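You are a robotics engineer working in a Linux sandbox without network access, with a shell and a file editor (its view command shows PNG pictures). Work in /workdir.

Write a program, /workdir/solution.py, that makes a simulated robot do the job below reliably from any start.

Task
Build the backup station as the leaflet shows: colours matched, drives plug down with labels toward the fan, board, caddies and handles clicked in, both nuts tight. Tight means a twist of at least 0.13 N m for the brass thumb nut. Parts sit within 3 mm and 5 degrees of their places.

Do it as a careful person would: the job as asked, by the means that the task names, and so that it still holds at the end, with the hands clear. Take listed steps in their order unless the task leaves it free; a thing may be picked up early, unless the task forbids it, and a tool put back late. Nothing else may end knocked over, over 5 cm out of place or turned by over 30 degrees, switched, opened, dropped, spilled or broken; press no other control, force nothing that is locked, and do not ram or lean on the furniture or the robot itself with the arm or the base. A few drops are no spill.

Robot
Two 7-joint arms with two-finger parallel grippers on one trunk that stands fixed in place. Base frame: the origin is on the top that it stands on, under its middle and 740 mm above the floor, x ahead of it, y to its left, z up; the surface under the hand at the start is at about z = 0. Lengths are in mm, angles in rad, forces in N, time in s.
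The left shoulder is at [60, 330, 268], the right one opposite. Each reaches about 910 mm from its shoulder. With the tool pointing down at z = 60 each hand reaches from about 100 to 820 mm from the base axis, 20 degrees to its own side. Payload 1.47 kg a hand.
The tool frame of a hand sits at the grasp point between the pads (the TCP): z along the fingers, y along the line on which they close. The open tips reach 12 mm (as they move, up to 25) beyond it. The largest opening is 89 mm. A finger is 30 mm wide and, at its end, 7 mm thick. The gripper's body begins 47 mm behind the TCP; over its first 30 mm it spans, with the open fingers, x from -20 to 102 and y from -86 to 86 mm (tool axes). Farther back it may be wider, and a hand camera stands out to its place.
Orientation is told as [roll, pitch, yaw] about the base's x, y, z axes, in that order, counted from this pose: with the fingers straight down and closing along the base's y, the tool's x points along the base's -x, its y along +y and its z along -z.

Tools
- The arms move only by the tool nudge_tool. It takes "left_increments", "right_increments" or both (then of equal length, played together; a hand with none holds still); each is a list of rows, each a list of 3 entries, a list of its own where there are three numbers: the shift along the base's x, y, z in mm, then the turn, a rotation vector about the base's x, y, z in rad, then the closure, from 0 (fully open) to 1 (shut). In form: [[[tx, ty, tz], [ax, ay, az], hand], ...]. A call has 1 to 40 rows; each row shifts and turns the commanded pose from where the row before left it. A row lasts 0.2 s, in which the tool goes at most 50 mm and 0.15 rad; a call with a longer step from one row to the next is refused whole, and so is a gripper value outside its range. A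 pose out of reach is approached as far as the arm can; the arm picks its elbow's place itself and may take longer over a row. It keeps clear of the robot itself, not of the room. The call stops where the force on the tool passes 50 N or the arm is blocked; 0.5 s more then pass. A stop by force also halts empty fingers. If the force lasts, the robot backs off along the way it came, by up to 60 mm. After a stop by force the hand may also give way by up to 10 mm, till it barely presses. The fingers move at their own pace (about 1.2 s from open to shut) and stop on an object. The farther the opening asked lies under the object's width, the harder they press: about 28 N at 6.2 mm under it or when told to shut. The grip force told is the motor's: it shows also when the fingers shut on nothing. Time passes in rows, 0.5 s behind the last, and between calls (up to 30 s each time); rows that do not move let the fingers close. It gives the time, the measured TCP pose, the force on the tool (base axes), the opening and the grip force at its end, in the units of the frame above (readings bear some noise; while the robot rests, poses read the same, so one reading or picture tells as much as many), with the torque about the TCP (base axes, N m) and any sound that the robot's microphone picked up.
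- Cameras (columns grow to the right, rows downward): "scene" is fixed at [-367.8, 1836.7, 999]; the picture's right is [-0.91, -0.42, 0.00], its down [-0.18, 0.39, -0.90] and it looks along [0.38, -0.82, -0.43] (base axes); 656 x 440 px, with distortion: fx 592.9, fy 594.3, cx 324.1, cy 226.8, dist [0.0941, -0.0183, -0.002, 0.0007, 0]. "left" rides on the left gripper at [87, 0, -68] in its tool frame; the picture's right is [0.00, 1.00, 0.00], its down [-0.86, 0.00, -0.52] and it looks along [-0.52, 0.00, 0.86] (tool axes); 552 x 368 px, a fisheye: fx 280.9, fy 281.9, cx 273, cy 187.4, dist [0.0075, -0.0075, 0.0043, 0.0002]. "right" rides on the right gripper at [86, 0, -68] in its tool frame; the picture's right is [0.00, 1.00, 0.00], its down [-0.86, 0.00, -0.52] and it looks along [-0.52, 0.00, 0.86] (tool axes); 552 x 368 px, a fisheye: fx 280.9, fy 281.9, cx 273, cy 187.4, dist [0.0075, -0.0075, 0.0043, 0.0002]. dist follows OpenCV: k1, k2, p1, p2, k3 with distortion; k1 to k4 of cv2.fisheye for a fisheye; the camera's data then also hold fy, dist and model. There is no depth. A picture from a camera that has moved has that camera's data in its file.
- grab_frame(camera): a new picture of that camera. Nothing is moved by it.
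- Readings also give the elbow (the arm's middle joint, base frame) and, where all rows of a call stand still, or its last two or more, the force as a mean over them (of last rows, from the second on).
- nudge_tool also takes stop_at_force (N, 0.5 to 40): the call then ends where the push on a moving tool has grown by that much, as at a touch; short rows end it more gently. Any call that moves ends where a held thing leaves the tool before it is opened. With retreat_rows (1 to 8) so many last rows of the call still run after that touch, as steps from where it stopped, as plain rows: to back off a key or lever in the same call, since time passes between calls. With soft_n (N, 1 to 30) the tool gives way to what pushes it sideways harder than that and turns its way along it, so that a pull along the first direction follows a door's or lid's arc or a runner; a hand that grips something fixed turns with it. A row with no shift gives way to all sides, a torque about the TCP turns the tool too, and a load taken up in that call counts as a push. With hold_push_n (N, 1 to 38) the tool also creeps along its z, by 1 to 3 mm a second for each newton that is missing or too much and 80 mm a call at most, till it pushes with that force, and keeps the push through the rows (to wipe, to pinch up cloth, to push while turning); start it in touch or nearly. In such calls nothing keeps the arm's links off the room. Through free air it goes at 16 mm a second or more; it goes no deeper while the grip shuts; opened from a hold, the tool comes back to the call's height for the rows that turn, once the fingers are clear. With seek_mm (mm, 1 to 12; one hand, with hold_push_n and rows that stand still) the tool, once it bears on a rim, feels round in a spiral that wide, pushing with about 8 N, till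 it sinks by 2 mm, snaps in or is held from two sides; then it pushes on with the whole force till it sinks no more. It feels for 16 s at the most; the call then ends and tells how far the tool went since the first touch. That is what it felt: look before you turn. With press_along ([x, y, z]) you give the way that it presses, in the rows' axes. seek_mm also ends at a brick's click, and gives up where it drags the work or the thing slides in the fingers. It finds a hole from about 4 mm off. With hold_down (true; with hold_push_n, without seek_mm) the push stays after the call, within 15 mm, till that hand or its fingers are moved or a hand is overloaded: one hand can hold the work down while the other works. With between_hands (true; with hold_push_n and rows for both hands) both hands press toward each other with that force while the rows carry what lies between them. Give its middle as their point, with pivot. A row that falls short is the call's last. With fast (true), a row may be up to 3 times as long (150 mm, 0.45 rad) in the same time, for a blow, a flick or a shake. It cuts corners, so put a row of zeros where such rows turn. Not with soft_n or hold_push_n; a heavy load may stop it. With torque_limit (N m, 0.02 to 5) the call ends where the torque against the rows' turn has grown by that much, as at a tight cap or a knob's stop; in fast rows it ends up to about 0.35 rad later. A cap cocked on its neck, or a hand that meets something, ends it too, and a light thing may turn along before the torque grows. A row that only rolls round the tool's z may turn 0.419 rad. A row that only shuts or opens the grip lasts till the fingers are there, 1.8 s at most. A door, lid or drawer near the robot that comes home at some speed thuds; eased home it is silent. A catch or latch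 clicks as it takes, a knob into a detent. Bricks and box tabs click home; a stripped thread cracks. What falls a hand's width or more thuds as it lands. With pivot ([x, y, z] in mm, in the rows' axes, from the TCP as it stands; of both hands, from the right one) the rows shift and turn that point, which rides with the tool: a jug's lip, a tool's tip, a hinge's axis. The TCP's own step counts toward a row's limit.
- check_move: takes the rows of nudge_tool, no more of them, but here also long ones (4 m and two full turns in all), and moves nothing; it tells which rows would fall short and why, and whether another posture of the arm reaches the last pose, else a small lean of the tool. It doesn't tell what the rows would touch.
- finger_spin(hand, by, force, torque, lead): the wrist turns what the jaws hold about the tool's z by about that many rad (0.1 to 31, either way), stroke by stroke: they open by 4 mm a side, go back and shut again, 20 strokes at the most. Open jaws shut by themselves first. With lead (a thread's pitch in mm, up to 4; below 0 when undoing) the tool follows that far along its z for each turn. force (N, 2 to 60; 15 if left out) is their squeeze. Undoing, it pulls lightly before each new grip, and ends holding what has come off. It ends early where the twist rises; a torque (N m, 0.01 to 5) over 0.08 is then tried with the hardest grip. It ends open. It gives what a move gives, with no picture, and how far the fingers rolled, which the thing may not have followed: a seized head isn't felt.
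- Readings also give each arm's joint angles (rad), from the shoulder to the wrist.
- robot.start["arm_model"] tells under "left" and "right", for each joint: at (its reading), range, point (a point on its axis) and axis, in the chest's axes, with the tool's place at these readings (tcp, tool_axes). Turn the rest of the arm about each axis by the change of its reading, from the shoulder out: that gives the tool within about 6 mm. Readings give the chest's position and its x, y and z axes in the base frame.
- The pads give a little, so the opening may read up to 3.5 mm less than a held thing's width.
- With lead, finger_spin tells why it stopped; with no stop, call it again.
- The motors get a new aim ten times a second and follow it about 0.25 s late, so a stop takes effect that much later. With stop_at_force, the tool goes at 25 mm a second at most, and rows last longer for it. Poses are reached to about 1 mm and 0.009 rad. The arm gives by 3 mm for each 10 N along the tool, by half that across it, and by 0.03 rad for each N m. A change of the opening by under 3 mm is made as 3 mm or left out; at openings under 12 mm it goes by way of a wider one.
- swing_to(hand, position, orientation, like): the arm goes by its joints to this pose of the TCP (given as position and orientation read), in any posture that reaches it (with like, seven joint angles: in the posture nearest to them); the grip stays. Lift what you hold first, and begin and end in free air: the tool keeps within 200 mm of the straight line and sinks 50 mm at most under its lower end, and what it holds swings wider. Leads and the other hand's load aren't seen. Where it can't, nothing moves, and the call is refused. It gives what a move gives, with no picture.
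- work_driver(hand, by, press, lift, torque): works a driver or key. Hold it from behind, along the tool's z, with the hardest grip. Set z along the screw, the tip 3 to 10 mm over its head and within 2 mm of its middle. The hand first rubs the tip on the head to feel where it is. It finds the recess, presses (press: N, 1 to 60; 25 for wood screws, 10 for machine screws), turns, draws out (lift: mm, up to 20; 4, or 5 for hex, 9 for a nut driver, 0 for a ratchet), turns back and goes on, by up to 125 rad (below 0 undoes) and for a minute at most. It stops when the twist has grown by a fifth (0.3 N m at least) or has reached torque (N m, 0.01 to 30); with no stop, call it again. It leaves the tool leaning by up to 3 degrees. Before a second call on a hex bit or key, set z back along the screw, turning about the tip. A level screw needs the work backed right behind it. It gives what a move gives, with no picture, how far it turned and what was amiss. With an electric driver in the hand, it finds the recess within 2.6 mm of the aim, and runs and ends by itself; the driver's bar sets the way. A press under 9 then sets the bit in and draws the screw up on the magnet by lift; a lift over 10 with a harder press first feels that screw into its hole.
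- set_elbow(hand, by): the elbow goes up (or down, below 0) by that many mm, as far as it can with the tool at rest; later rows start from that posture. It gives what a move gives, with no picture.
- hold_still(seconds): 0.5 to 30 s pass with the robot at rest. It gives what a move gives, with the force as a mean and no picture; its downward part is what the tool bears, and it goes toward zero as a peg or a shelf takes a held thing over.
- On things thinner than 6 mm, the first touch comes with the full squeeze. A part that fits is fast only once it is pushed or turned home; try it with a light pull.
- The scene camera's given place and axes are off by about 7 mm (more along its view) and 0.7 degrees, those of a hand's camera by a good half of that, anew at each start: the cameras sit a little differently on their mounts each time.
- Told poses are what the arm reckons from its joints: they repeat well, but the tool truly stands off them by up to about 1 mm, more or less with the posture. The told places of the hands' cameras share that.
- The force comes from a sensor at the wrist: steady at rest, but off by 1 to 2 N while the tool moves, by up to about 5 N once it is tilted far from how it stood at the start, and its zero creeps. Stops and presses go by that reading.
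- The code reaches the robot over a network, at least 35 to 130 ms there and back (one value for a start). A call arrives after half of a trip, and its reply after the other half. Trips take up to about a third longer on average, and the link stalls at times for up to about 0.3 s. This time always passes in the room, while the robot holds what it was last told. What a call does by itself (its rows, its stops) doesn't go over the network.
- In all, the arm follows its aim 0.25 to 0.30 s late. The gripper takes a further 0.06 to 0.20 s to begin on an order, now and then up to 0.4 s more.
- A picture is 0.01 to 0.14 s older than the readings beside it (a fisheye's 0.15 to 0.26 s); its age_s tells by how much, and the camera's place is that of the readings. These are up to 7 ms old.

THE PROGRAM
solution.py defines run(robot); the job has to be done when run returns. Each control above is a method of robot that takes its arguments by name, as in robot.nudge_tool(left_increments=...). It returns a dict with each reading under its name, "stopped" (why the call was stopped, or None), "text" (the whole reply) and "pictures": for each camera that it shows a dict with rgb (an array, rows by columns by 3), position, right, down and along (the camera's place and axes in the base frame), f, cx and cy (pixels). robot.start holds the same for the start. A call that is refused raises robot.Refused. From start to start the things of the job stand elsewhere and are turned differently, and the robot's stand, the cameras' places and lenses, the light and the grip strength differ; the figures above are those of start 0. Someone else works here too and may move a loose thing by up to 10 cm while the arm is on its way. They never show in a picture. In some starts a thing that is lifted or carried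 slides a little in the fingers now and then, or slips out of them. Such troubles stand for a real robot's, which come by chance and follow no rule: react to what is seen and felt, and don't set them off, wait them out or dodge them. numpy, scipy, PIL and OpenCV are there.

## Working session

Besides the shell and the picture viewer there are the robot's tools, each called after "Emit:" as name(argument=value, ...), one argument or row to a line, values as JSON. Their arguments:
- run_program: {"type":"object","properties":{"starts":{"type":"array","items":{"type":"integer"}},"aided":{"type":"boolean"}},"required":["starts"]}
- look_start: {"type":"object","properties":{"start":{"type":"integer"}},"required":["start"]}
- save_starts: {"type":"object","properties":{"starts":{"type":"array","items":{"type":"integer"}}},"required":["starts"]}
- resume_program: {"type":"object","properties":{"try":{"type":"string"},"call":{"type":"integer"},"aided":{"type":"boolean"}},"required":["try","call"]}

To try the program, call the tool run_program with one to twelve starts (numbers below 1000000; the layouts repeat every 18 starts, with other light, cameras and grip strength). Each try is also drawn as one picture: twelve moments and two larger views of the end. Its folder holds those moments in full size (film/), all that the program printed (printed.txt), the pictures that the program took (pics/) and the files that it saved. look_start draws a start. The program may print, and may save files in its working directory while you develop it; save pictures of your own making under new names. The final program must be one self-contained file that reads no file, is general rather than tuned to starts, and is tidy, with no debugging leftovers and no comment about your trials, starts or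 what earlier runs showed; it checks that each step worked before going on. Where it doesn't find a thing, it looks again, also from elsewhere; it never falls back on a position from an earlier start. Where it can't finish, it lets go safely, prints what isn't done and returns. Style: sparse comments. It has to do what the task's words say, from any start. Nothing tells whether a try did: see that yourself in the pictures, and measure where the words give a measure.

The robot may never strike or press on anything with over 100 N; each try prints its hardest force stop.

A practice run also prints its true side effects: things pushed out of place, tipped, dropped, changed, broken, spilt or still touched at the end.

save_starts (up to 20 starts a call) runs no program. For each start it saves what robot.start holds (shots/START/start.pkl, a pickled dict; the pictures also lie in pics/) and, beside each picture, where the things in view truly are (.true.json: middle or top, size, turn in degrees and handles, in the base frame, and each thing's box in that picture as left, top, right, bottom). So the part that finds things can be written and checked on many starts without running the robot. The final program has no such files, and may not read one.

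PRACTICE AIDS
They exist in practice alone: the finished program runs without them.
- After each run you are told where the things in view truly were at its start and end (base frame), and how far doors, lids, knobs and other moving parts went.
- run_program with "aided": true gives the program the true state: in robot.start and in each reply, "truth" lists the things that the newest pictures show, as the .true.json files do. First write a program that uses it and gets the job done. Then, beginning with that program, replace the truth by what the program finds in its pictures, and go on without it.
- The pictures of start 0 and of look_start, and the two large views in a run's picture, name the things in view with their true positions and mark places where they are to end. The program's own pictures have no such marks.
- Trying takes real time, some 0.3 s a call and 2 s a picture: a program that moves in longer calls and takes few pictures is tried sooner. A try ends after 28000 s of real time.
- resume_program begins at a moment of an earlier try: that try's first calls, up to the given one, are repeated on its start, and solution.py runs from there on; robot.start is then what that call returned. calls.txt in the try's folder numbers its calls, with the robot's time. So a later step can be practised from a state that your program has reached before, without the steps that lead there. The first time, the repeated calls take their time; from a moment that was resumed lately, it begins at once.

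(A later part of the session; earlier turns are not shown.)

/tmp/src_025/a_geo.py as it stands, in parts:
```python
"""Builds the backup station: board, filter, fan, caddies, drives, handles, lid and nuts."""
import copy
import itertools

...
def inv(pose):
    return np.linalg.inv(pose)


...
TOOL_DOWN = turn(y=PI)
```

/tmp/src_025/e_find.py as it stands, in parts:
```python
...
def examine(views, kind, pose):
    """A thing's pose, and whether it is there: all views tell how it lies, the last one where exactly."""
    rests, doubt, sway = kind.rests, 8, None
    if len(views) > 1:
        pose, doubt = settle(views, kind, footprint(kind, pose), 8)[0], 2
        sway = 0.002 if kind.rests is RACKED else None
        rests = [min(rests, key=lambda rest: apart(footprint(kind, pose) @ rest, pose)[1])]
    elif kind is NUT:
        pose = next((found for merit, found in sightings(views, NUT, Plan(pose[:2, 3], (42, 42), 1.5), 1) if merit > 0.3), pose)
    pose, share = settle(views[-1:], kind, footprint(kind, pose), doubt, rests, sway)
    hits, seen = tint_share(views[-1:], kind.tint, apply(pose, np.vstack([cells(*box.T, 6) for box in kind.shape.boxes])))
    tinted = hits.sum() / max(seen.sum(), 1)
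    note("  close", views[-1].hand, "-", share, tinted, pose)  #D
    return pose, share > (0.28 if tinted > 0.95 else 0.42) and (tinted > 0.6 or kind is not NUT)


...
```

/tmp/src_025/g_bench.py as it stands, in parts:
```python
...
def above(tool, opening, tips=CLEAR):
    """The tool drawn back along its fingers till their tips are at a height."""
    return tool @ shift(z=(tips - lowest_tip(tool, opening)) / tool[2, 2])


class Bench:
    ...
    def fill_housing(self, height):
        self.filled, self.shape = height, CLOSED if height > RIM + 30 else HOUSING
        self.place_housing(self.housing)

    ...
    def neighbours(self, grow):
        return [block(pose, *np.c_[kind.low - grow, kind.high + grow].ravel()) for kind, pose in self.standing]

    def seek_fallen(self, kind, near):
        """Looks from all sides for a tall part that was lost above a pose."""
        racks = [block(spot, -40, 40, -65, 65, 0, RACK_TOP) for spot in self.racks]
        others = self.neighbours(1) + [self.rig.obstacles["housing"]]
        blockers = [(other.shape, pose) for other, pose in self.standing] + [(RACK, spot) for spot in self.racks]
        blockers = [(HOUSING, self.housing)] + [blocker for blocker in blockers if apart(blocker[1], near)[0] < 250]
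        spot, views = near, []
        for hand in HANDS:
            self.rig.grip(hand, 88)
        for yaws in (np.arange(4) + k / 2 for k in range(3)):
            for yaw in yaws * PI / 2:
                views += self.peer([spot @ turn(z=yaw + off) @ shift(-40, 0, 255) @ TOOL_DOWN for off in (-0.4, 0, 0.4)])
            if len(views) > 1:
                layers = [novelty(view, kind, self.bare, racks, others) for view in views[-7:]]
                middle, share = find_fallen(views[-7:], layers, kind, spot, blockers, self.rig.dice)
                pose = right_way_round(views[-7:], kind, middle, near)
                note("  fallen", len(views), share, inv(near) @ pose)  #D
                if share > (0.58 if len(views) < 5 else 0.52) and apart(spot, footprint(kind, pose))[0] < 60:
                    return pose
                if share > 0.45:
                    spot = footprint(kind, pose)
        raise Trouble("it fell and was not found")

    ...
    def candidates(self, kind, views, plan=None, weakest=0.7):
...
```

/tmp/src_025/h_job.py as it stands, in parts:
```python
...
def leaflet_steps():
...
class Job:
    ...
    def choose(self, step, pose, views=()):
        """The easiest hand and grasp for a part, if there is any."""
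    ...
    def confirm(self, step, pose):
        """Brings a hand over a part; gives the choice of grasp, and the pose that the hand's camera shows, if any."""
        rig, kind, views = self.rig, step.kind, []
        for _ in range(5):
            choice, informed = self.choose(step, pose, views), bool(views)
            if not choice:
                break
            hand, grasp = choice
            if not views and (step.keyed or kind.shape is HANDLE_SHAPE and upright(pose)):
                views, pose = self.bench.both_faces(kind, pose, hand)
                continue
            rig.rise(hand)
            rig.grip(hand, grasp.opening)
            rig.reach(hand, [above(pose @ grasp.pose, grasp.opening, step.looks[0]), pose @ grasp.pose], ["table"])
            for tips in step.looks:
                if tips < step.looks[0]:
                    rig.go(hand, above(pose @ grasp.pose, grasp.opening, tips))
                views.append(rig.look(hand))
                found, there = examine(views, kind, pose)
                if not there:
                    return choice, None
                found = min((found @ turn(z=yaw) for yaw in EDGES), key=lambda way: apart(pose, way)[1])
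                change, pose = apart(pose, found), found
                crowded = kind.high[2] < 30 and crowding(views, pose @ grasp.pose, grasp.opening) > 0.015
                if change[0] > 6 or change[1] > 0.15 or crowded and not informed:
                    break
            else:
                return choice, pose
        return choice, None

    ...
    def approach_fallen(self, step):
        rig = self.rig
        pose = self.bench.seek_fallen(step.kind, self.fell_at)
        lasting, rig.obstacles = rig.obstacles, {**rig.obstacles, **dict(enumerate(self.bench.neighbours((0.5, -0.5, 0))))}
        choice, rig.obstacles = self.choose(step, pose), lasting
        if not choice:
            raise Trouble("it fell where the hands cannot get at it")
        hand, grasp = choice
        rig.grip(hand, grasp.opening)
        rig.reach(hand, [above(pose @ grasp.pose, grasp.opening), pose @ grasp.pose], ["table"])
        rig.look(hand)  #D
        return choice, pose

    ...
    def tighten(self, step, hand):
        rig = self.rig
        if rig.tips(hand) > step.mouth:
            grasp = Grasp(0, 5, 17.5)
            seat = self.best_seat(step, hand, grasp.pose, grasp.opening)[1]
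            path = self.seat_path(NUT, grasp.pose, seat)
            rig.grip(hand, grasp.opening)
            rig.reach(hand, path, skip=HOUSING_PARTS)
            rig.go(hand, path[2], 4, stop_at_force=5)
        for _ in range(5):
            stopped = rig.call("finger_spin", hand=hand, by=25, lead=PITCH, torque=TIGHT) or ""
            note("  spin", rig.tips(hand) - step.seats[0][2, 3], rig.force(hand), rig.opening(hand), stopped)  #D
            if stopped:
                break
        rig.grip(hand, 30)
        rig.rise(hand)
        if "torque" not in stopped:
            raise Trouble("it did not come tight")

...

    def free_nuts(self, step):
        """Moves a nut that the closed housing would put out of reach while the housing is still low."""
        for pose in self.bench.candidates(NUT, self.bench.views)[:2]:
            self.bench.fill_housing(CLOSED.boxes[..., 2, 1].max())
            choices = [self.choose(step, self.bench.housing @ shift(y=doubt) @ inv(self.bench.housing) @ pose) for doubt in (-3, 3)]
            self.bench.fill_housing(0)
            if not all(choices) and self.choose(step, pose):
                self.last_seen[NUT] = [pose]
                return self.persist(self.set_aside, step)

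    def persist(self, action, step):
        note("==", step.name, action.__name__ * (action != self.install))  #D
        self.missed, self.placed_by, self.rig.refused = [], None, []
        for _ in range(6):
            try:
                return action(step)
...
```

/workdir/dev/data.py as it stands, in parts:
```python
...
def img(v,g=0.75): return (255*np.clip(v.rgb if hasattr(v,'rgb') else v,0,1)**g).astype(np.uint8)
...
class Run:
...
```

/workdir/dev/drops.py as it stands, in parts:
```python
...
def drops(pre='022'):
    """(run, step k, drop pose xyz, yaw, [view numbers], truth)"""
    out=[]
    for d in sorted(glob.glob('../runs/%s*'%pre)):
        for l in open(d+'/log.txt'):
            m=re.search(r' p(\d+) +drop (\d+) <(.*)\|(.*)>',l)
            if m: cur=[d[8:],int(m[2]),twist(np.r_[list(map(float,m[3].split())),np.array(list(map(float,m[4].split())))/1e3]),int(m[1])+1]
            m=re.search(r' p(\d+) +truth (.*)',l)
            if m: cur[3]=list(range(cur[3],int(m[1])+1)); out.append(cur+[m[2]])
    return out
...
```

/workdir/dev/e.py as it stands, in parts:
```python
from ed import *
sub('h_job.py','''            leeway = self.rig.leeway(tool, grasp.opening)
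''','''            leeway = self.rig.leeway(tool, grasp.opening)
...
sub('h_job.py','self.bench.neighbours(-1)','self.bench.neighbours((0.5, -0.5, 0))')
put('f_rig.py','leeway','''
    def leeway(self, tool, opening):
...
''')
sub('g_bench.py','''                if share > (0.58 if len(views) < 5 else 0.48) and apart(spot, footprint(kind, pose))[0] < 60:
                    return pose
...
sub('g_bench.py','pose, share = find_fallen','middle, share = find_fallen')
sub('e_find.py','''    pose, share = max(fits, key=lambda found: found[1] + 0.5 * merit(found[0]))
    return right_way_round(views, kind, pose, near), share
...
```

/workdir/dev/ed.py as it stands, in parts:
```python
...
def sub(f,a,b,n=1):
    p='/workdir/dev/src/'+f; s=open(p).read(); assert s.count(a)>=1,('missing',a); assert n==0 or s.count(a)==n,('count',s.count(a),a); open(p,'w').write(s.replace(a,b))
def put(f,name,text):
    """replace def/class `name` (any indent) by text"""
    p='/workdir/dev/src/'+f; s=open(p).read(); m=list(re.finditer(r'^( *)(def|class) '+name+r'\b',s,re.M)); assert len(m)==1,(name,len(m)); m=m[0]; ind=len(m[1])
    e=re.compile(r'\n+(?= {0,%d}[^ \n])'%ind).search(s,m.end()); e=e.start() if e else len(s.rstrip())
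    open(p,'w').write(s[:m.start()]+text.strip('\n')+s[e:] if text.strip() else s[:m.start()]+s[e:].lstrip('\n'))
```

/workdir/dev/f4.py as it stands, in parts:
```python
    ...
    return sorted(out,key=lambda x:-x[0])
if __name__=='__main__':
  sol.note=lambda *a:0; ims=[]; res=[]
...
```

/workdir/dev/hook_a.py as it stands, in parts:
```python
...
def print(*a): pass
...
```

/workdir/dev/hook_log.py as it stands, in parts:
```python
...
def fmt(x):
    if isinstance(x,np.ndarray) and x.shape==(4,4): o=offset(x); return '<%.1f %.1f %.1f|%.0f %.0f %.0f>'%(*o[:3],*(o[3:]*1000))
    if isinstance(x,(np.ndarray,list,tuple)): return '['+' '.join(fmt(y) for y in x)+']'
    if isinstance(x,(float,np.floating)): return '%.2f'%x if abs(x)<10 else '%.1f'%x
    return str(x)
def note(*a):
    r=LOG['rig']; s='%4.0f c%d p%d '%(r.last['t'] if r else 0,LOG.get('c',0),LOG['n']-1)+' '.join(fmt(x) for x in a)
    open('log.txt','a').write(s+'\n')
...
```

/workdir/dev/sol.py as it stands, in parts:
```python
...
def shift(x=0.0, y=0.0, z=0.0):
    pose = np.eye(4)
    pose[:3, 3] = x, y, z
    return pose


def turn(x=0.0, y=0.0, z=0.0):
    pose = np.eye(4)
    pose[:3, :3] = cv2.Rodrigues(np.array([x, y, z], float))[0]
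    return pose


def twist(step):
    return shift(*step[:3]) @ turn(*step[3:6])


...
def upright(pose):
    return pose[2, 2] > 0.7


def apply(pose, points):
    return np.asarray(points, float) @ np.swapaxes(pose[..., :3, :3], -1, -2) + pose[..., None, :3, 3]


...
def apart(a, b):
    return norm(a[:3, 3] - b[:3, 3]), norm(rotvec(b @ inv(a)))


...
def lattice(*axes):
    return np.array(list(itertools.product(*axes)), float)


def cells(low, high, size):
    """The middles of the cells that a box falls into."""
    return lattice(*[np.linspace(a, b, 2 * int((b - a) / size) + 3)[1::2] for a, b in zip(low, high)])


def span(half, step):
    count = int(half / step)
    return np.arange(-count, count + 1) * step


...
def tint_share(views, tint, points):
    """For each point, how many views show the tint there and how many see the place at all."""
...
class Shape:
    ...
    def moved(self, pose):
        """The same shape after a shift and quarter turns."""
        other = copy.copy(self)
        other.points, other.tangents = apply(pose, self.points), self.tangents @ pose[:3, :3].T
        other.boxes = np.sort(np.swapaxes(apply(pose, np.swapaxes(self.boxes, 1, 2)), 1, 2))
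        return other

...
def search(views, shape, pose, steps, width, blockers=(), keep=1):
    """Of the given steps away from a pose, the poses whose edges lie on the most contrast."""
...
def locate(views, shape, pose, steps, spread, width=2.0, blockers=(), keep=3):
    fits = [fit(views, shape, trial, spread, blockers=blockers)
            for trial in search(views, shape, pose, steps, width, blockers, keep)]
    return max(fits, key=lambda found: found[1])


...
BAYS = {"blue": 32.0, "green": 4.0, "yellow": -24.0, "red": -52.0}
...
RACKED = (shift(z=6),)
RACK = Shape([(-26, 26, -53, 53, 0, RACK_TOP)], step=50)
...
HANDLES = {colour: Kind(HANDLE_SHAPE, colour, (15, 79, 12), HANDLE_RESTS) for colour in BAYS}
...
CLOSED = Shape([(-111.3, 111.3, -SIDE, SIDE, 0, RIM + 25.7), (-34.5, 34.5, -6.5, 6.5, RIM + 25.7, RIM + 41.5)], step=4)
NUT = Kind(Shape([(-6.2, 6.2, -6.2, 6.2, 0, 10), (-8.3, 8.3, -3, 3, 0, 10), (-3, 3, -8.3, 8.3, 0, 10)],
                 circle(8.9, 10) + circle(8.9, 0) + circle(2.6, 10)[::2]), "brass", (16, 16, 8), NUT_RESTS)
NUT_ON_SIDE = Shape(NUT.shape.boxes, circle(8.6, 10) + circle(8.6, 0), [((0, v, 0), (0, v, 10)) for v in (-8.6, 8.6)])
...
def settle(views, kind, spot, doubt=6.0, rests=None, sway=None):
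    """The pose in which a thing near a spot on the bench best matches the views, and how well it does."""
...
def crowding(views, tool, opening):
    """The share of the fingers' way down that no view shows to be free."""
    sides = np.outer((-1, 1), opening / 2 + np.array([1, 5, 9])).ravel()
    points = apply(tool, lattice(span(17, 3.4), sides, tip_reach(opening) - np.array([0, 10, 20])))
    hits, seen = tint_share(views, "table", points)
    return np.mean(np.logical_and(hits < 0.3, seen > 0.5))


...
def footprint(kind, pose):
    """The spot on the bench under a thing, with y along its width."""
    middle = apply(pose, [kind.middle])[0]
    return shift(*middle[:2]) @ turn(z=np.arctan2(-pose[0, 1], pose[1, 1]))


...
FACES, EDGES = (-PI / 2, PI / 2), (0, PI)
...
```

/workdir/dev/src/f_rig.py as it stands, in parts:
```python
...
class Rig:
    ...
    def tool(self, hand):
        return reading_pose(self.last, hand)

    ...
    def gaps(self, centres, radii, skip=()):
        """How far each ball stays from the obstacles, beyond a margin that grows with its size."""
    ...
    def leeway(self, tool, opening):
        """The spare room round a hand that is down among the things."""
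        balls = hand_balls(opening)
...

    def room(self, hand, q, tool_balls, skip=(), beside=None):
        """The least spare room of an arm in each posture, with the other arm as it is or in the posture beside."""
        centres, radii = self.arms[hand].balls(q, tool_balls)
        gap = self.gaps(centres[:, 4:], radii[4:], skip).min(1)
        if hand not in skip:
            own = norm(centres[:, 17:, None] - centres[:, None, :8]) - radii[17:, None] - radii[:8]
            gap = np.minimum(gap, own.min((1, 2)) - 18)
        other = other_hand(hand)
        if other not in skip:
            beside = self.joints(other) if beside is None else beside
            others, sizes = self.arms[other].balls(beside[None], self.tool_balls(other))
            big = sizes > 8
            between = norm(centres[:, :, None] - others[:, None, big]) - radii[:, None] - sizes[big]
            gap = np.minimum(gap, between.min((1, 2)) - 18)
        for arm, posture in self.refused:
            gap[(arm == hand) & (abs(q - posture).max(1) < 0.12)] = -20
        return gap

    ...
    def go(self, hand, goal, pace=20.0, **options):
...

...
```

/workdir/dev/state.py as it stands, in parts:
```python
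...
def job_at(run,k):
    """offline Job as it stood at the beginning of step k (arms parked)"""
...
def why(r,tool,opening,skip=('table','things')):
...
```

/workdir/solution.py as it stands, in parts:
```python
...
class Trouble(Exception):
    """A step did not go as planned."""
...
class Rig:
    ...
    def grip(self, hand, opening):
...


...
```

View /tmp/a.png

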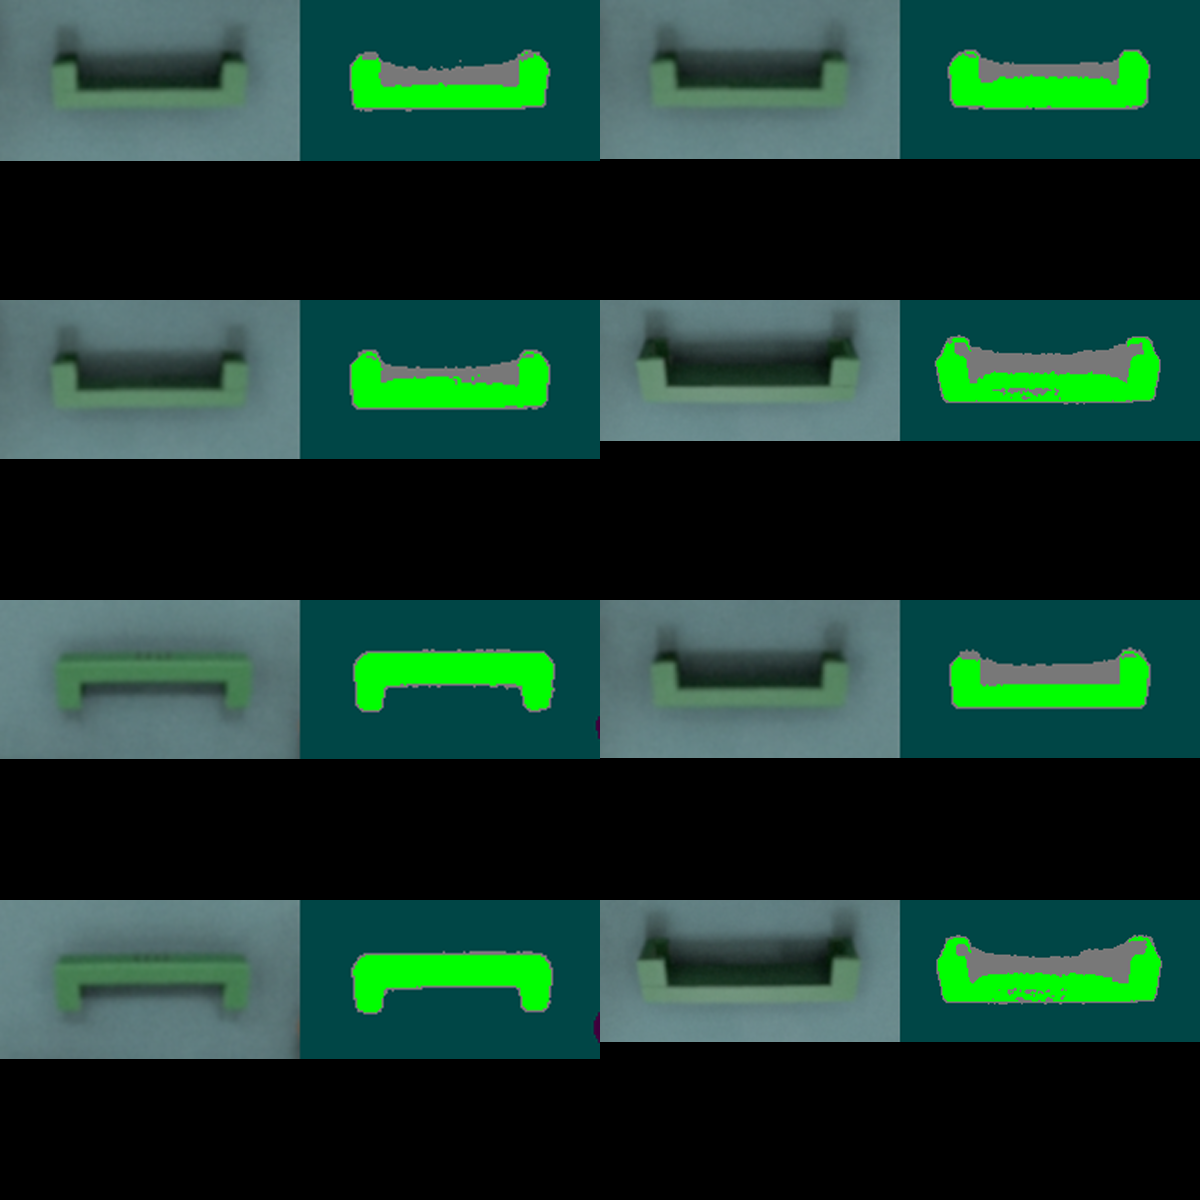

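```bash
cd /workdir/dev; cat > t2.py <<'E'
from state import *
import sys,multiprocessing as mp
sol.note=lambda *a:None
def tinted(views, kind, pose):
    hits, seen = tint_share(views, kind.tint, apply(pose, np.vstack([cells(*box.T, 6) for box in kind.shape.boxes])))
    return hits.sum() / max(seen.sum(), 1)
def work(d):
    n=d.split('/')[-1]; R=Run(n); cur=None; out=[]
    for l in open(d+'/log.txt'):
        if ' == ' in l: cur=l.split('== ')[1].strip(); L=[]; done=False
        if cur and 'handle' in cur and not done:
            if ' close ' in l:
                x=[float(t) for t in re.search(r'<(.*)>',l)[1].replace('|',' ').split()]; L.append((int(re.search(r' p(\d+) ',l)[1]),twist(np.array(x)*[1,1,1,1e-3,1e-3,1e-3])))
            if ' taken ' in l:
                done=True; K=HANDLES[cur.split()[0]]; T=L[-1][1]
                for k,p in L[-8:]:
                    v=R[k]; spot=footprint(K,T)@shift(2,-2); res=[]
                    if tinted([v],K,T)<0.3: continue
                    for rest in K.rests:
                        P,s=settle([v],K,spot,8,[rest]); res.append((s,tinted([v],K,P),min(apart(P@turn(z=y),T)[1] for y in EDGES)<0.3))
                    out.append((n,cur,k,np.array(res)))
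    return out
if __name__=='__main__':
    D=sorted(glob.glob('/workdir/runs/02[05]_*')+glob.glob('/workdir/runs/019_*'))
    O=sum(mp.Pool(6).map(work,D),[]); pickle.dump(O,open('/tmp/hand.pkl','wb'))
    for w in (0,0.2,0.4,0.7,1):
        m=np.array([(lambda s:s[r[:,2]>0].max(initial=-1)-s[r[:,2]==0].max())(r[:,0]+w*r[:,1]) for *_,r in O]); print(w,len(m),(m<0).sum(),(m<0.03).sum(),(m<0.06).sum())
    for n,c,k,r in O:
        s=r[:,0]+0.4*r[:,1]
        if s[r[:,2]>0].max(initial=-1)-s[r[:,2]==0].max()<0.03: print(n,c,k,fmt(r))
    g=np.array([r[r[:,2]>0][0] for *_,r in O if r[:,2].any()]); print(np.percentile(g[:,0],[0,2,5,10,50]),np.percentile(g[:,1],[0,2,5,10,50]))
E
nproc; time ./py t2.py
```

```text
2
0 270 21 40 54
0.2 270 21 36 44
0.4 270 22 34 44
0.7 270 22 33 43
1 270 22 33 42
019_start37 green handle 77 [[0.64 1.00 1.00] [0.22 0.59 0.00] [0.65 1.00 0.00] [0.34 0.35 0.00]]
019_start37 green handle 79 [[0.64 1.00 1.00] [0.23 0.59 0.00] [0.66 1.00 0.00] [0.32 0.31 0.00]]
019_start37 green handle 83 [[0.45 1.00 1.00] [0.23 0.91 0.00] [0.44 1.00 0.00] [0.22 0.91 0.00]]
019_start37 red handle 144 [[0.83 1.00 1.00] [0.43 0.91 0.00] [0.87 0.99 0.00] [0.35 0.15 0.00]]
019_start37 red handle 146 [[0.70 0.99 1.00] [0.42 0.91 0.00] [0.81 0.98 0.00] [0.53 0.91 0.00]]
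019_start37 red handle 150 [[0.68 1.00 1.00] [0.40 0.91 0.00] [0.79 0.99 0.00] [0.34 0.91 0.00]]
019_start56 yellow handle 93 [[0.68 1.00 1.00] [0.42 0.91 0.00] [0.76 1.00 0.00] [0.45 0.30 0.00]]
019_start56 yellow handle 96 [[0.71 1.00 1.00] [0.43 0.91 0.00] [0.71 1.00 0.00] [0.43 0.91 0.00]]
019_start56 yellow handle 97 [[0.74 1.00 1.00] [0.39 0.91 0.00] [0.78 1.00 0.00] [0.31 0.93 0.00]]
019_start56 yellow handle 99 [[0.83 1.00 1.00] [0.45 0.91 0.00] [0.81 1.00 0.00] [0.62 0.91 0.00]]
019_start56 yellow handle 100 [[0.77 1.00 1.00] [0.42 0.91 0.00] [0.76 1.00 0.00] [0.35 0.92 0.00]]
019_start58 blue handle 159 [[0.59 0.90 1.00] [0.34 0.57 0.00] [0.56 0.98 0.00] [0.33 0.33 0.00]]
019_start58 blue handle 160 [[0.58 1.00 1.00] [0.31 0.92 0.00] [0.68 1.00 0.00] [0.24 0.92 0.00]]
019_start58 blue handle 163 [[0.69 1.00 1.00] [0.24 0.77 0.00] [0.75 1.00 0.00] [0.36 0.27 0.00]]
019_start58 blue handle 167 [[0.62 1.00 1.00] [0.34 0.48 0.00] [0.60 1.00 0.00] [0.34 0.29 0.00]]
019_start58 green handle 173 [[0.75 1.00 0.00] [0.38 0.96 0.00] [0.38 0.91 1.00] [0.39 0.99 0.00]]
019_start58 green handle 174 [[0.68 1.00 0.00] [0.33 0.91 0.00] [0.68 1.00 1.00] [0.33 0.34 0.00]]
019_start58 green handle 175 [[0.57 1.00 0.00] [0.31 0.93 0.00] [0.59 1.00 1.00] [0.30 0.91 0.00]]
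019_start58 green handle 176 [[0.38 1.00 0.00] [0.28 0.97 0.00] [0.28 0.83 1.00] [0.31 0.96 0.00]]
019_start61 blue handle 70 [[0.56 1.00 1.00] [0.32 0.92 0.00] [0.60 0.98 0.00] [0.35 0.24 0.00]]
019_start61 blue handle 72 [[0.64 1.00 1.00] [0.25 0.34 0.00] [0.63 0.98 0.00] [0.34 0.34 0.00]]
019_start61 yellow handle 88 [[0.79 1.00 1.00] [0.38 0.31 0.00] [0.87 1.00 0.00] [0.43 0.91 0.00]]
019_start61 yellow handle 90 [[0.86 1.00 1.00] [0.42 0.91 0.00] [0.85 1.00 0.00] [0.41 0.91 0.00]]
020_start76 blue handle 104 [[0.61 1.00 1.00] [0.32 0.41 0.00] [0.60 1.00 0.00] [0.32 0.94 0.00]]
020_start76 blue handle 105 [[0.37 1.00 1.00] [0.32 0.91 0.00] [0.47 1.00 0.00] [0.24 0.95 0.00]]
020_start76 green handle 111 [[0.52 1.00 1.00] [0.19 0.95 0.00] [0.49 1.00 0.00] [0.37 0.30 0.00]]
025_start112 blue handle 83 [[0.58 0.89 1.00] [0.39 0.38 0.00] [0.69 1.00 0.00] [0.38 0.82 0.00]]
025_start112 blue handle 84 [[0.47 0.90 1.00] [0.30 0.33 0.00] [0.63 1.00 0.00] [0.28 0.91 0.00]]
025_start112 green handle 91 [[0.51 1.00 1.00] [0.37 0.93 0.00] [0.59 1.00 0.00] [0.31 0.42 0.00]]
025_start112 green handle 92 [[0.51 1.00 1.00] [0.34 0.93 0.00] [0.58 1.00 0.00] [0.35 0.91 0.00]]
025_start115 blue handle 83 [[0.43 1.00 1.00] [0.42 0.95 0.00] [0.61 1.00 0.00] [0.34 0.54 0.00]]
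025_start115 blue handle 84 [[0.58 1.00 1.00] [0.36 0.95 0.00] [0.55 1.00 0.00] [0.27 0.91 0.00]]
025_start115 yellow handle 104 [[0.78 1.00 1.00] [0.45 0.19 0.00] [0.77 1.00 0.00] [0.42 0.91 0.00]]
025_start115 yellow handle 105 [[0.69 1.00 1.00] [0.44 0.91 0.00] [0.69 1.00 0.00] [0.40 0.91 0.00]]
[0.28 0.42 0.48 0.57 0.75] [0.77 0.86 0.91 0.94 1.  ]
real	0m49.454s
user	1m27.963s
sys	0m7.735s
```

```bash
cd /workdir/dev; cat > e1.py <<'E'
from ed import *
put('e_find.py','settle','''
def tinted(views, kind, pose):
    """The share of a thing's bulk that shows its tint."""
    hits, seen = tint_share(views, kind.tint, apply(pose, np.vstack([cells(*box.T, 6) for box in kind.shape.boxes])))
    return hits.sum() / max(seen.sum(), 1)


def settle(views, kind, spot, doubt=6.0, rests=None, sway=None):
    """The pose in which a thing near a spot on the bench best matches the views, and how well it does."""
    fits, sway = [], sway or doubt / kind.patch[1] * (kind.patch[1] > kind.patch[0])
    steps = lattice(span(doubt, 1), span(doubt, 1), [0], [0], [0], np.unique(np.linspace(-1.5, 1.5, 9) * sway))
    for rest in rests or kind.rests:
        shape, play = (NUT_ON_SIDE, 0.15) if kind is NUT and not upright(rest) else (kind.shape, sway + 1e-4)
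        pose, share = locate(views, shape.moved(rest), spot, steps, (3, 3, 0.2, 0.002, 0.002, play),
                             blockers=[(RACK, spot)] * (kind.rests is RACKED))
        fits.append((pose @ rest, share))
    return max(fits, key=lambda found: found[1] + (kind.tint in BAYS) * min(tinted(views, kind, found[0]), 0.8) / 2)
''')
sub('e_find.py','''    hits, seen = tint_share(views[-1:], kind.tint, apply(pose, np.vstack([cells(*box.T, 6) for box in kind.shape.boxes])))
    tinted = hits.sum() / max(seen.sum(), 1)
    note("  close", views[-1].hand, "-", share, tinted, pose)  #D
    return pose, share > (0.28 if tinted > 0.95 else 0.42) and (tinted > 0.6 or kind is not NUT)''','''    colour = tinted(views[-1:], kind, pose)
    note("  close", views[-1].hand, "-", share, colour, pose)  #D
    plain = colour > (0.78 if kind.tint in BAYS else 0.95)
    return pose, share > (0.27 if plain else 0.42) and (colour > 0.6 or kind is not NUT)''')
E
./py e1.py; ./mk hook_log.py hook_a.py; sed -n 1,75p ../runs/025_start118/log.txt | cut -c1-200 | tail -58
```

```text
  72 c49 p15   choice 14.2 [right False 0.00]
  72 c49 p15 == nut at the fan end set_aside
  72 c49 p15   candidates [[0.81 [332.2 -233.6]] [0.72 [518.6 -42.5]] [0.54 [240.2 370.7]] [0.51 [237.5 300.5]] [0.34 [229.9 333.8]]]
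  72 c49 p15   choice 14.2 [right False 0.00]
 106 c53 p16   close right - 0.96 0.85 <517.8 -42.1 -0.0|-0 -0 -0>
 106 c53 p16   choice 17.2 [right False 0.00]
 110 c57 p17   close right - 0.93 0.89 <517.4 -42.3 0.0|-0 -0 -0>
 114 c60 p18   close right - 0.21 0.00 <517.3 -44.4 0.0|-0 0 -0>
 119 c64 p19   candidates [[0.84 [516.9 -41.7]] [0.81 [331.9 -233.0]] [0.24 [531.8 150.9]]]
 119 c64 p19   choice 14.3 [right False 0.00]
 123 c68 p20   close right - 0.93 0.87 <517.7 -42.3 -0.0|-0 -0 -0>
 127 c71 p21   close right - 0.23 0.00 <516.0 -41.2 0.0|-0 0 -0>
 127 c71 p21   choice 0.91 [left True 0.00]
 142 c78 p22   close left - 0.90 0.92 <332.3 -233.7 -0.0|0 -0 0>
 146 c81 p23   close left - 0.17 0.00 <331.5 -235.2 -0.0|-0 0 0>
 151 c85 p24   candidates [[0.74 [332.2 -234.2]] [0.43 [512.5 -55.1]] [0.33 [464.5 -338.6]]]
 151 c85 p24   choice 0.88 [left True 0.00]
 159 c90 p25   close left - 0.95 0.92 <332.5 -234.1 -0.0|0 0 0>
 162 c93 p26   close left - 0.90 0.80 <332.1 -234.2 -0.0|-0 0 -0>
 168 c99 p26   trim 0 <-0.3 0.9 -0.7|-0 -0 3>
 170 c100 p26   taken 169.8 16.3 <0.4 0.0 0.8|0 0 0>
 184 c109 p28   choice 0.96 [left True 0.00]
 184 c109 p28   relocate <200.0 20.0 0.0|-0 -0 -2356> 0.00 0.00 1.00
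 206 c115 p28 == board 
 206 c115 p28   candidates [[0.67 [411.3 -365.3]] [0.23 [392.5 -399.2]] [0.22 [503.8 352.4]]]
 206 c115 p28   choice 0.69 [right True 0.00]
 213 c121 p30   front [-0.15 -0.23]
 213 c121 p30   choice 0.44 [right True 0.00]
 217 c125 p31   close right - 0.59 0.64 <411.2 -365.7 5.9|1 0 -1663>
 222 c130 p31   trim 0 <0.3 0.1 -0.0|2 -0 4>
 223 c131 p31   taken 223.4 9.90 <-0.3 0.0 0.0|0 0 0>
 236 c138 p32   in hand 0.57 <-0.4 -0.3 1.1|19 -2 -1>
 240 c141 p33   in hand 0.48 <0.0 0.1 0.3|-8 -3 -2>
 240 c141 p33   housing 0.84 <-0.8 0.1 0.0|0 -0 1>
 243 c144 p34   in hand 0.51 <-0.3 0.1 0.8|-10 -2 -1>
 243 c144 p34   housing 0.85 <0.2 0.2 0.3|1 -1 -2>
 247 c149 p34   trim 0 <1.0 0.8 -1.1|4 0 -1>
 252 c151 p34   bore 8.50 4.20 6 0 [-0.10 0.10 0.10]
 253 c152 p34   fed <1.6 -0.5 78.6|0 4 1>
 256 c153 p34   down <1.3 -0.6 6.4|0 4 1> [0.20 0.20 0.10]
 268 c160 p34   touch 1.64
 270 c161 p34   push 13 [-0.30 0.10 11.8] 1.54
 272 c162 p34     ! nudge_tool {'heard': 'snap'}
 272 c162 p34   push 25 [-0.70 -0.60 23.6] 0.64
 274 c163 p34   proud 0.64 [1.10 1.40 3.60] snap
 276 c166 p35 == dust filter 
 276 c166 p35   candidates [[0.61 [407.5 -400.8]] [0.40 [411.3 -366.3]] [0.33 [507.5 353.5]]]
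 276 c166 p35   choice 1.35 [right True 0.00]
 283 c170 p36   close right - 0.98 0.86 <407.8 -400.8 5.9|-0 -0 1474>
 290 c176 p36   trim 0 <-0.4 0.5 0.1|5 2 3>
 291 c177 p36   taken 291.0 6.00 <0.4 0.0 0.9|-0 -7 -0>
 298 c182 p37   in hand 0.93 <-0.2 -0.1 -0.0|-1 2 -0>
 302 c185 p38   in hand 0.96 <-0.2 -0.2 0.0|-0 2 1>
 302 c185 p38   housing 0.91 <0.7 -0.9 -0.6|0 1 1>
 306 c188 p39   in hand 0.96 <-0.3 -0.2 0.1|-0 2 1>
 306 c188 p39   housing 0.87 <0.4 0.2 -0.5|0 -0 -2>
 310 c193 p39   trim 0 <-0.5 -1.0 0.6|-2 -4 1>
 315 c196 p39   bore 5.35 1.55 9 0 [1.60 -0.40 3.80]
```

View /workdir/runs/025_start118/film.png

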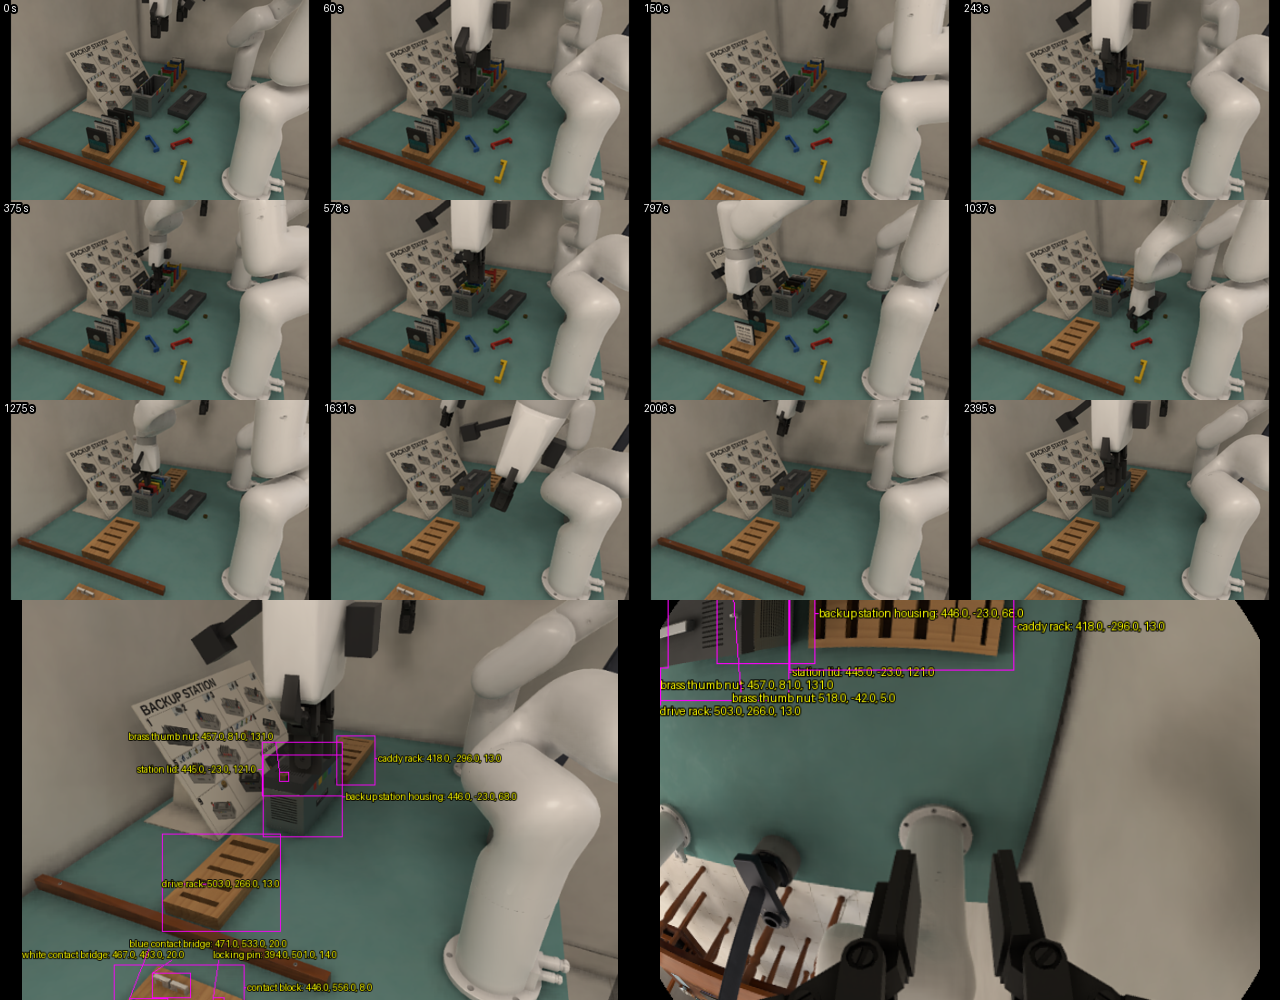

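```bash
cd /workdir/dev; cat > e1.py <<'E'
from ed import *
sub('a_geo.py','import copy\n','import contextlib\nimport copy\n')
sub('f_rig.py','''    def room(self, hand, q,''','''    def in_sight(self, hand, point):
        eye = (self.tool(hand) @ self.mount[hand])[:3, 3]
        return self.gaps(np.linspace(eye, point, 50), 0, ("table", "things")).min() > 7

    def room(self, hand, q,''')
sub('g_bench.py','''    def seek_fallen(''','''    @contextlib.contextmanager
    def minding_neighbours(self, margin):
        """Makes obstacles of the parts that stand in the racks."""
        blocks = dict(enumerate(self.neighbours(margin)))
        self.rig.obstacles.update(blocks)
        try:
            yield
        finally:
            for name in blocks:
                del self.rig.obstacles[name]

    def seek_fallen(''')
sub('h_job.py','''        lasting, rig.obstacles = rig.obstacles, {**rig.obstacles, **dict(enumerate(self.bench.neighbours((0.5, -0.5, 0))))}
        choice, rig.obstacles = self.choose(step, pose), lasting
''','''        with self.bench.minding_neighbours((0.5, -0.5, 0)):
            choice = self.choose(step, pose)
''')
sub('h_job.py','''                    rig.go(hand, above(pose @ grasp.pose, grasp.opening, tips))
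''','''                    rig.go(hand, above(pose @ grasp.pose, grasp.opening, tips))
                    if not rig.in_sight(hand, apply(pose, [kind.middle])[0]):
                        continue
''')
put('h_job.py','free_nuts','''
    def free_nuts(self, step):
        """Moves any nut that the closed housing would put out of reach while the housing is still low."""
        bench = self.bench
        doubts = [bench.housing @ shift(y=doubt) @ inv(bench.housing) for doubt in (-3, 3)]
        bench.fill_housing(CLOSED.boxes[..., 2, 1].max())
        trapped = [pose for pose in bench.candidates(NUT, bench.views)[:2]
                   if not all(self.choose(step, doubt @ pose) for doubt in doubts)]
        bench.fill_housing(0)
        with bench.minding_neighbours(2):
            for pose in trapped:
                if self.choose(step, pose):
                    self.last_seen[NUT] = [pose]
                    self.persist(self.set_aside, step)
''')
E
./py e1.py; ./mk hook_log.py hook_a.py; cat > t1.py <<'E'
from state import *
job=job_at('025_start118',0); r=job.rig; b=job.bench; S=leaflet_steps()
R=Run('025_start118'); P=shift(517.4,-42.3)
for mind in (0,1):
    if mind: r.obstacles.update(dict(enumerate(b.neighbours(2))))
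    for vs in ([],[R[16]],[R[16],R[17]]):
        t=time.time(); h,g=job.choose(S[-1],P,vs); T=P@g.pose; print(time.time()-t,fmt(T@TOOL_DOWN),r.leeway(T,g.opening),why(r,T,g.opening),crowding(vs,T,g.opening) if vs else '')
for k in (16,17,18,21,23,26):
    v=R[k]; p=(517.4,-42.3,5) if k<22 else (332.3,-234,5); print(k,r.gaps(np.linspace(v.eye,p,50),0,('table','things')).min())
cv2.imwrite('/tmp/a.png',np.vstack([np.hstack([img(R[k]) for k in ks]) for ks in ((16,17),(18,21))])[...,::-1])
E
./py t1.py
```

```text
  choice 14.4 [right False 0.00]
0.3301079273223877 <514.5 -41.7 29.8|29 299 -195> 3.4993955251719413 {} 
  choice 19.7 [right False 0.00]
0.3871021270751953 <514.5 -41.7 29.8|29 299 -195> 3.4993955251719413 {} 0.03535353535353535
  choice 14.6 [right False 0.00]
0.2550637722015381 <514.5 -42.3 29.8|0 300 0> 3.172447379855015 {} 0.0
  choice 14.4 [right False 0.00]
0.41893959045410156 <514.5 -41.7 29.8|29 299 -195> 3.4993955251719413 {} 
  choice 19.7 [right False 0.00]
0.5048067569732666 <514.5 -41.7 29.8|29 299 -195> 3.4993955251719413 {} 0.03535353535353535
  choice 14.6 [right False 0.00]
0.3468649387359619 <514.5 -42.3 29.8|0 300 0> 3.172447379855015 {} 0.0
16 21.635935360757472
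17 21.387600092945803
18 -4.1884126312991725
21 -4.091851241859487
23 -5.707740255604628
26 38.330452748821116
```

View /tmp/a.png

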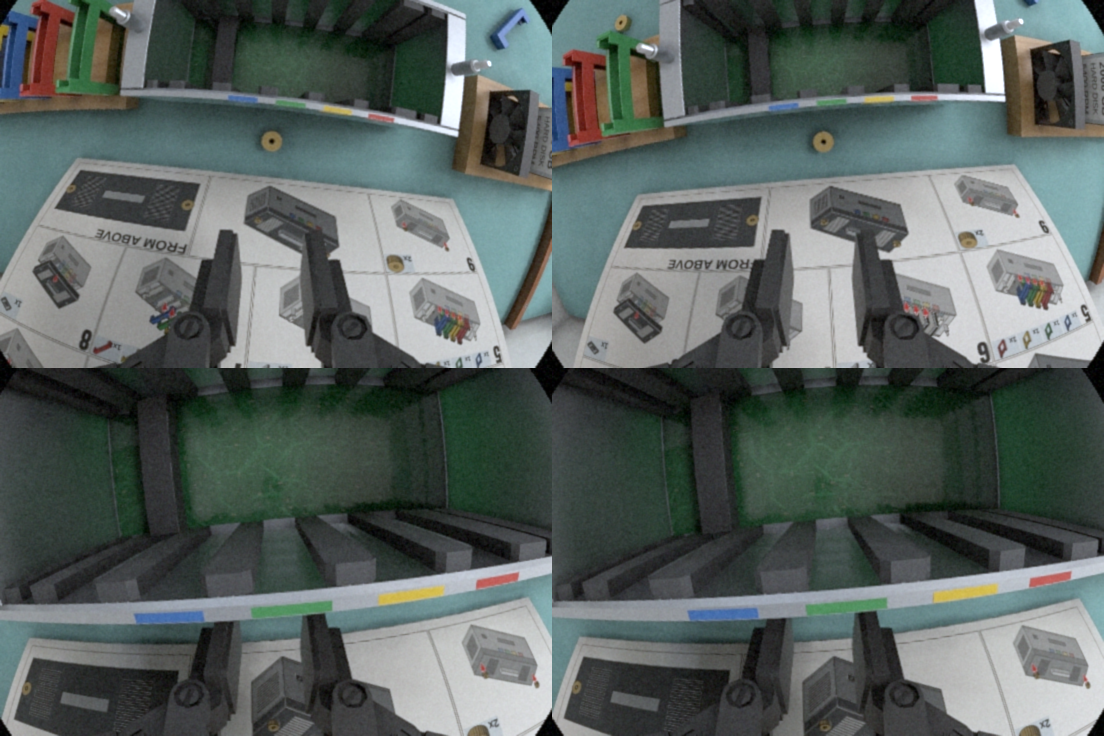

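```bash
cd /workdir/dev; awk '/== nut at the board/,0' ../runs/025_start108/log.txt | grep -v "hardest press of base, trunk or arm so far': '58 N'}$\|choice\|in hand\|housing" | cut -c1-260; grep -h "no room" ../runs/025_start108/log.txt | cut -c1-400 | head -3; echo; awk '/== red caddy/,/== drive/' ../runs/025_start113/log.txt | cut -c1-200 | tail -22
```

```text
1577 c1135 p203 == nut at the board end 
1577 c1135 p203   candidates [[0.84 [269.8 -230.1]] [0.70 [346.9 -166.8]] [0.51 [284.6 376.1]] [0.50 [334.8 329.1]] [0.30 [513.6 458.0]]]
1598 c1141 p204   close left - 0.90 1.00 <270.5 -229.1 -0.0|0 -0 0>
1602 c1144 p205   close left - 0.85 0.86 <270.3 -229.8 -0.0|0 -0 0>
1607 c1149 p205   trim 0 <0.1 -0.2 -0.0|1 2 -4>
1608 c1150 p205   taken 1608.3 18.0 <-0.3 0.0 0.0|0 -2 0>
1624 c1165 p208   trim 0 <-0.3 0.4 -0.6|5 0 -3>
1626 c1166 p208   touch <-0.4 0.1 5.0|5 -0 3>
1632 c1167 p208   seek <-0.4 0.0 4.9|-4 19 3> [0.35 -0.06 4.57]
1633 c1168 p208   centred <-0.4 0.1 4.9|-2 19 5> [3.10 -0.50 -2.00]
1637 c1169 p208   rolled <-1.0 0.4 4.2|14 15 1488> [3.00 -2.60 -2.30] [0.33 0.10 0.21 2.15 -0.02 0.88 -2.04]
1638 c1170 p208   pulled <-1.0 0.5 4.2|16 14 1486> [2.10 -2.60 -6.80]
1701 c1173 p208     ! finger_spin {'hardest press of base, trunk or arm so far': '58 N', 'fingers rolled': 16.406, 'strokes': 6}
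1701 c1173 p208   spin 3.48 [-0.42 -0.36 0.17] 26.8 
1761 c1174 p208     ! finger_spin {'hardest press of base, trunk or arm so far': '58 N', 'fingers rolled': 15.708, 'strokes': 6}
1761 c1174 p208   spin 1.14 [-0.08 -0.51 -0.04] 25.9 
1783 c1175 p208     ! finger_spin {'stopped': 'the twist at the wrist rose to the torque asked for', 'hardest press of base, trunk or arm so far': '58 N', 'fingers rolled': 1.1, 'strokes': 3}
1783 c1175 p208   spin 1.14 [-0.03 -0.29 0.16] 25.9 the twist at the wrist rose to the torque asked for
1790 c1181 p208   touch 0.14
1791 c1182 p208   proud 0.34 [1.40 -0.40 2.60] 
1793 c1185 p209 == nut at the fan end 
1793 c1185 p209   candidates [[0.83 [269.8 -230.1]] [0.70 [346.9 -166.8]] [0.51 [284.6 376.1]] [0.49 [334.7 329.1]] [0.37 [508.2 481.0]]]
1807 c1190 p210   close left - 0.83 1.00 <347.6 -167.4 -0.0|-0 0 -0>
1811 c1193 p211   close left - 0.83 0.95 <347.6 -166.8 -0.0|-0 0 -0>
1817 c1199 p211   trim 0 <-0.6 -1.0 0.7|4 -0 2>
1818 c1200 p211   taken 1818.1 18.0 <0.6 0.0 -0.8|-0 0 -0>
1836 c1215 p214   trim 0 <1.0 0.2 -0.1|2 1 -1>
1838 c1216 p214   touch <-0.0 -0.4 8.5|-1 -3 1>
1851 c1217 p214   seek <1.8 0.2 4.9|-6 2 -20> [-0.82 -0.49 4.52]
1852 c1218 p214   centred <1.8 0.2 4.9|-6 2 -20> [2.90 -0.10 0.00]
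1856 c1219 p214   rolled <3.0 1.0 4.1|-2 4 1456> [-0.60 2.90 -1.30] [0.25 0.59 0.79 1.62 -0.46 1.12 -2.24]
1857 c1220 p214   pulled <3.1 1.1 4.1|-1 2 1460> [-1.40 -0.60 -4.80]
1929 c1223 p214     ! finger_spin {'hardest press of base, trunk or arm so far': '58 N', 'fingers rolled': 19.548, 'strokes': 7}
1929 c1223 p214   spin 1.74 [-0.03 0.27 0.44] 25.9 
1980 c1224 p214     ! finger_spin {'stopped': 'the arm has no room for the strokes', 'hardest press of base, trunk or arm so far': '58 N', 'fingers rolled': 7.33, 'strokes': 8}
1980 c1224 p214   spin 2.80 [-0.40 0.20 0.60] 17.6 the arm has no room for the strokes
1982 c1226 p214   TROUBLE it did not come tight
2028 c1236 p216     ! finger_spin {'stopped': 'the twist at the wrist rose to the torque asked for', 'hardest press of base, trunk or arm so far': '58 N', 'fingers rolled': 6.109, 'strokes': 4}
2028 c1236 p216   spin 4.04 [-0.45 0.19 0.16] 25.9 the twist at the wrist rose to the torque asked for
2038 c1243 p216   touch 0.34
2039 c1244 p216   proud 0.34 [0.80 -0.90 3.00] 
2041 c1247 p217 ALL DONE
1980 c1224 p214     ! finger_spin {'stopped': 'the arm has no room for the strokes', 'hardest press of base, trunk or arm so far': '58 N', 'fingers rolled': 7.33, 'strokes': 8}
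1980 c1224 p214   spin 2.80 [-0.40 0.20 0.60] 17.6 the arm has no room for the strokes

 468 c308 p47 == red caddy 
 468 c308 p47   candidates [[0.38 [440.3 -306.1]]]
 468 c308 p47   choice 0.98 [right True 0.00]
 475 c312 p48   close right - 0.62 0.79 <439.5 -305.7 6.0|-0 -0 1424>
 482 c317 p48   trim 0 <-0.2 0.2 0.1|2 4 -2>
 483 c318 p48   taken 483.0 15.2 <0.3 0.0 -0.1|-0 -4 0>
 490 c323 p49   in hand 0.76 <-0.3 0.0 0.5|-1 -2 -4>
 493 c326 p50   in hand 0.75 <-0.3 -0.0 0.6|-1 -2 -3>
 493 c326 p50   housing 0.72 <0.0 0.5 0.2|0 -0 1>
 496 c329 p51   in hand 0.75 <-0.4 -0.0 0.6|-1 -3 -3>
 496 c329 p51   housing 0.71 <0.1 -0.1 0.2|1 -0 -1>
 500 c334 p51   trim 0 <0.3 -0.1 -0.7|-4 -2 -4>
 505 c336 p51   bore 8.14 4.24 6 0 [-0.20 1.30 0.10]
 506 c337 p51   fed <-0.8 0.5 78.1|-2 3 2>
 509 c338 p51   down <-1.2 0.1 9.3|-3 5 2> [-0.40 2.20 0.40]
 513 c341 p51   TROUBLE stopped in row 4 (right hand): the force on the tool changed by as much as was asked; the commanded pose now lies on the row's line, as far along as the tool got
 528 c351 p53   touch 1.94
 530 c352 p53   push 13 [-0.30 -0.20 13.2] 1.74
 532 c353 p53     ! nudge_tool {'heard': 'snap'}
 532 c353 p53   push 25 [0.80 0.80 21.5] 0.74
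 534 c354 p53   proud 0.94 [1.20 1.50 4.20] snap
 536 c357 p54 == drive in the blue caddy 
```

```bash
cd /workdir/dev; cat > e1.py <<'E'
from ed import *
sub('h_job.py','''            rig.go(hand, path[2], 4, stop_at_force=5)
''','''            rig.go(hand, path[2], 4, stop_at_force=5)
            if abs(rig.grip(hand, 0) - grasp.width) > 3.5:
                rig.grip(hand, grasp.opening)
                self.placed_by = None
                raise Trouble("it is not on its stud")
''')
E
./py e1.py; ./mk hook_log.py hook_a.py; python3 -m pyflakes ../solution.py 2>/dev/null | head; rm -rf /tmp/src_026; cp -r src /tmp/src_026
```

```text
(no output)
```

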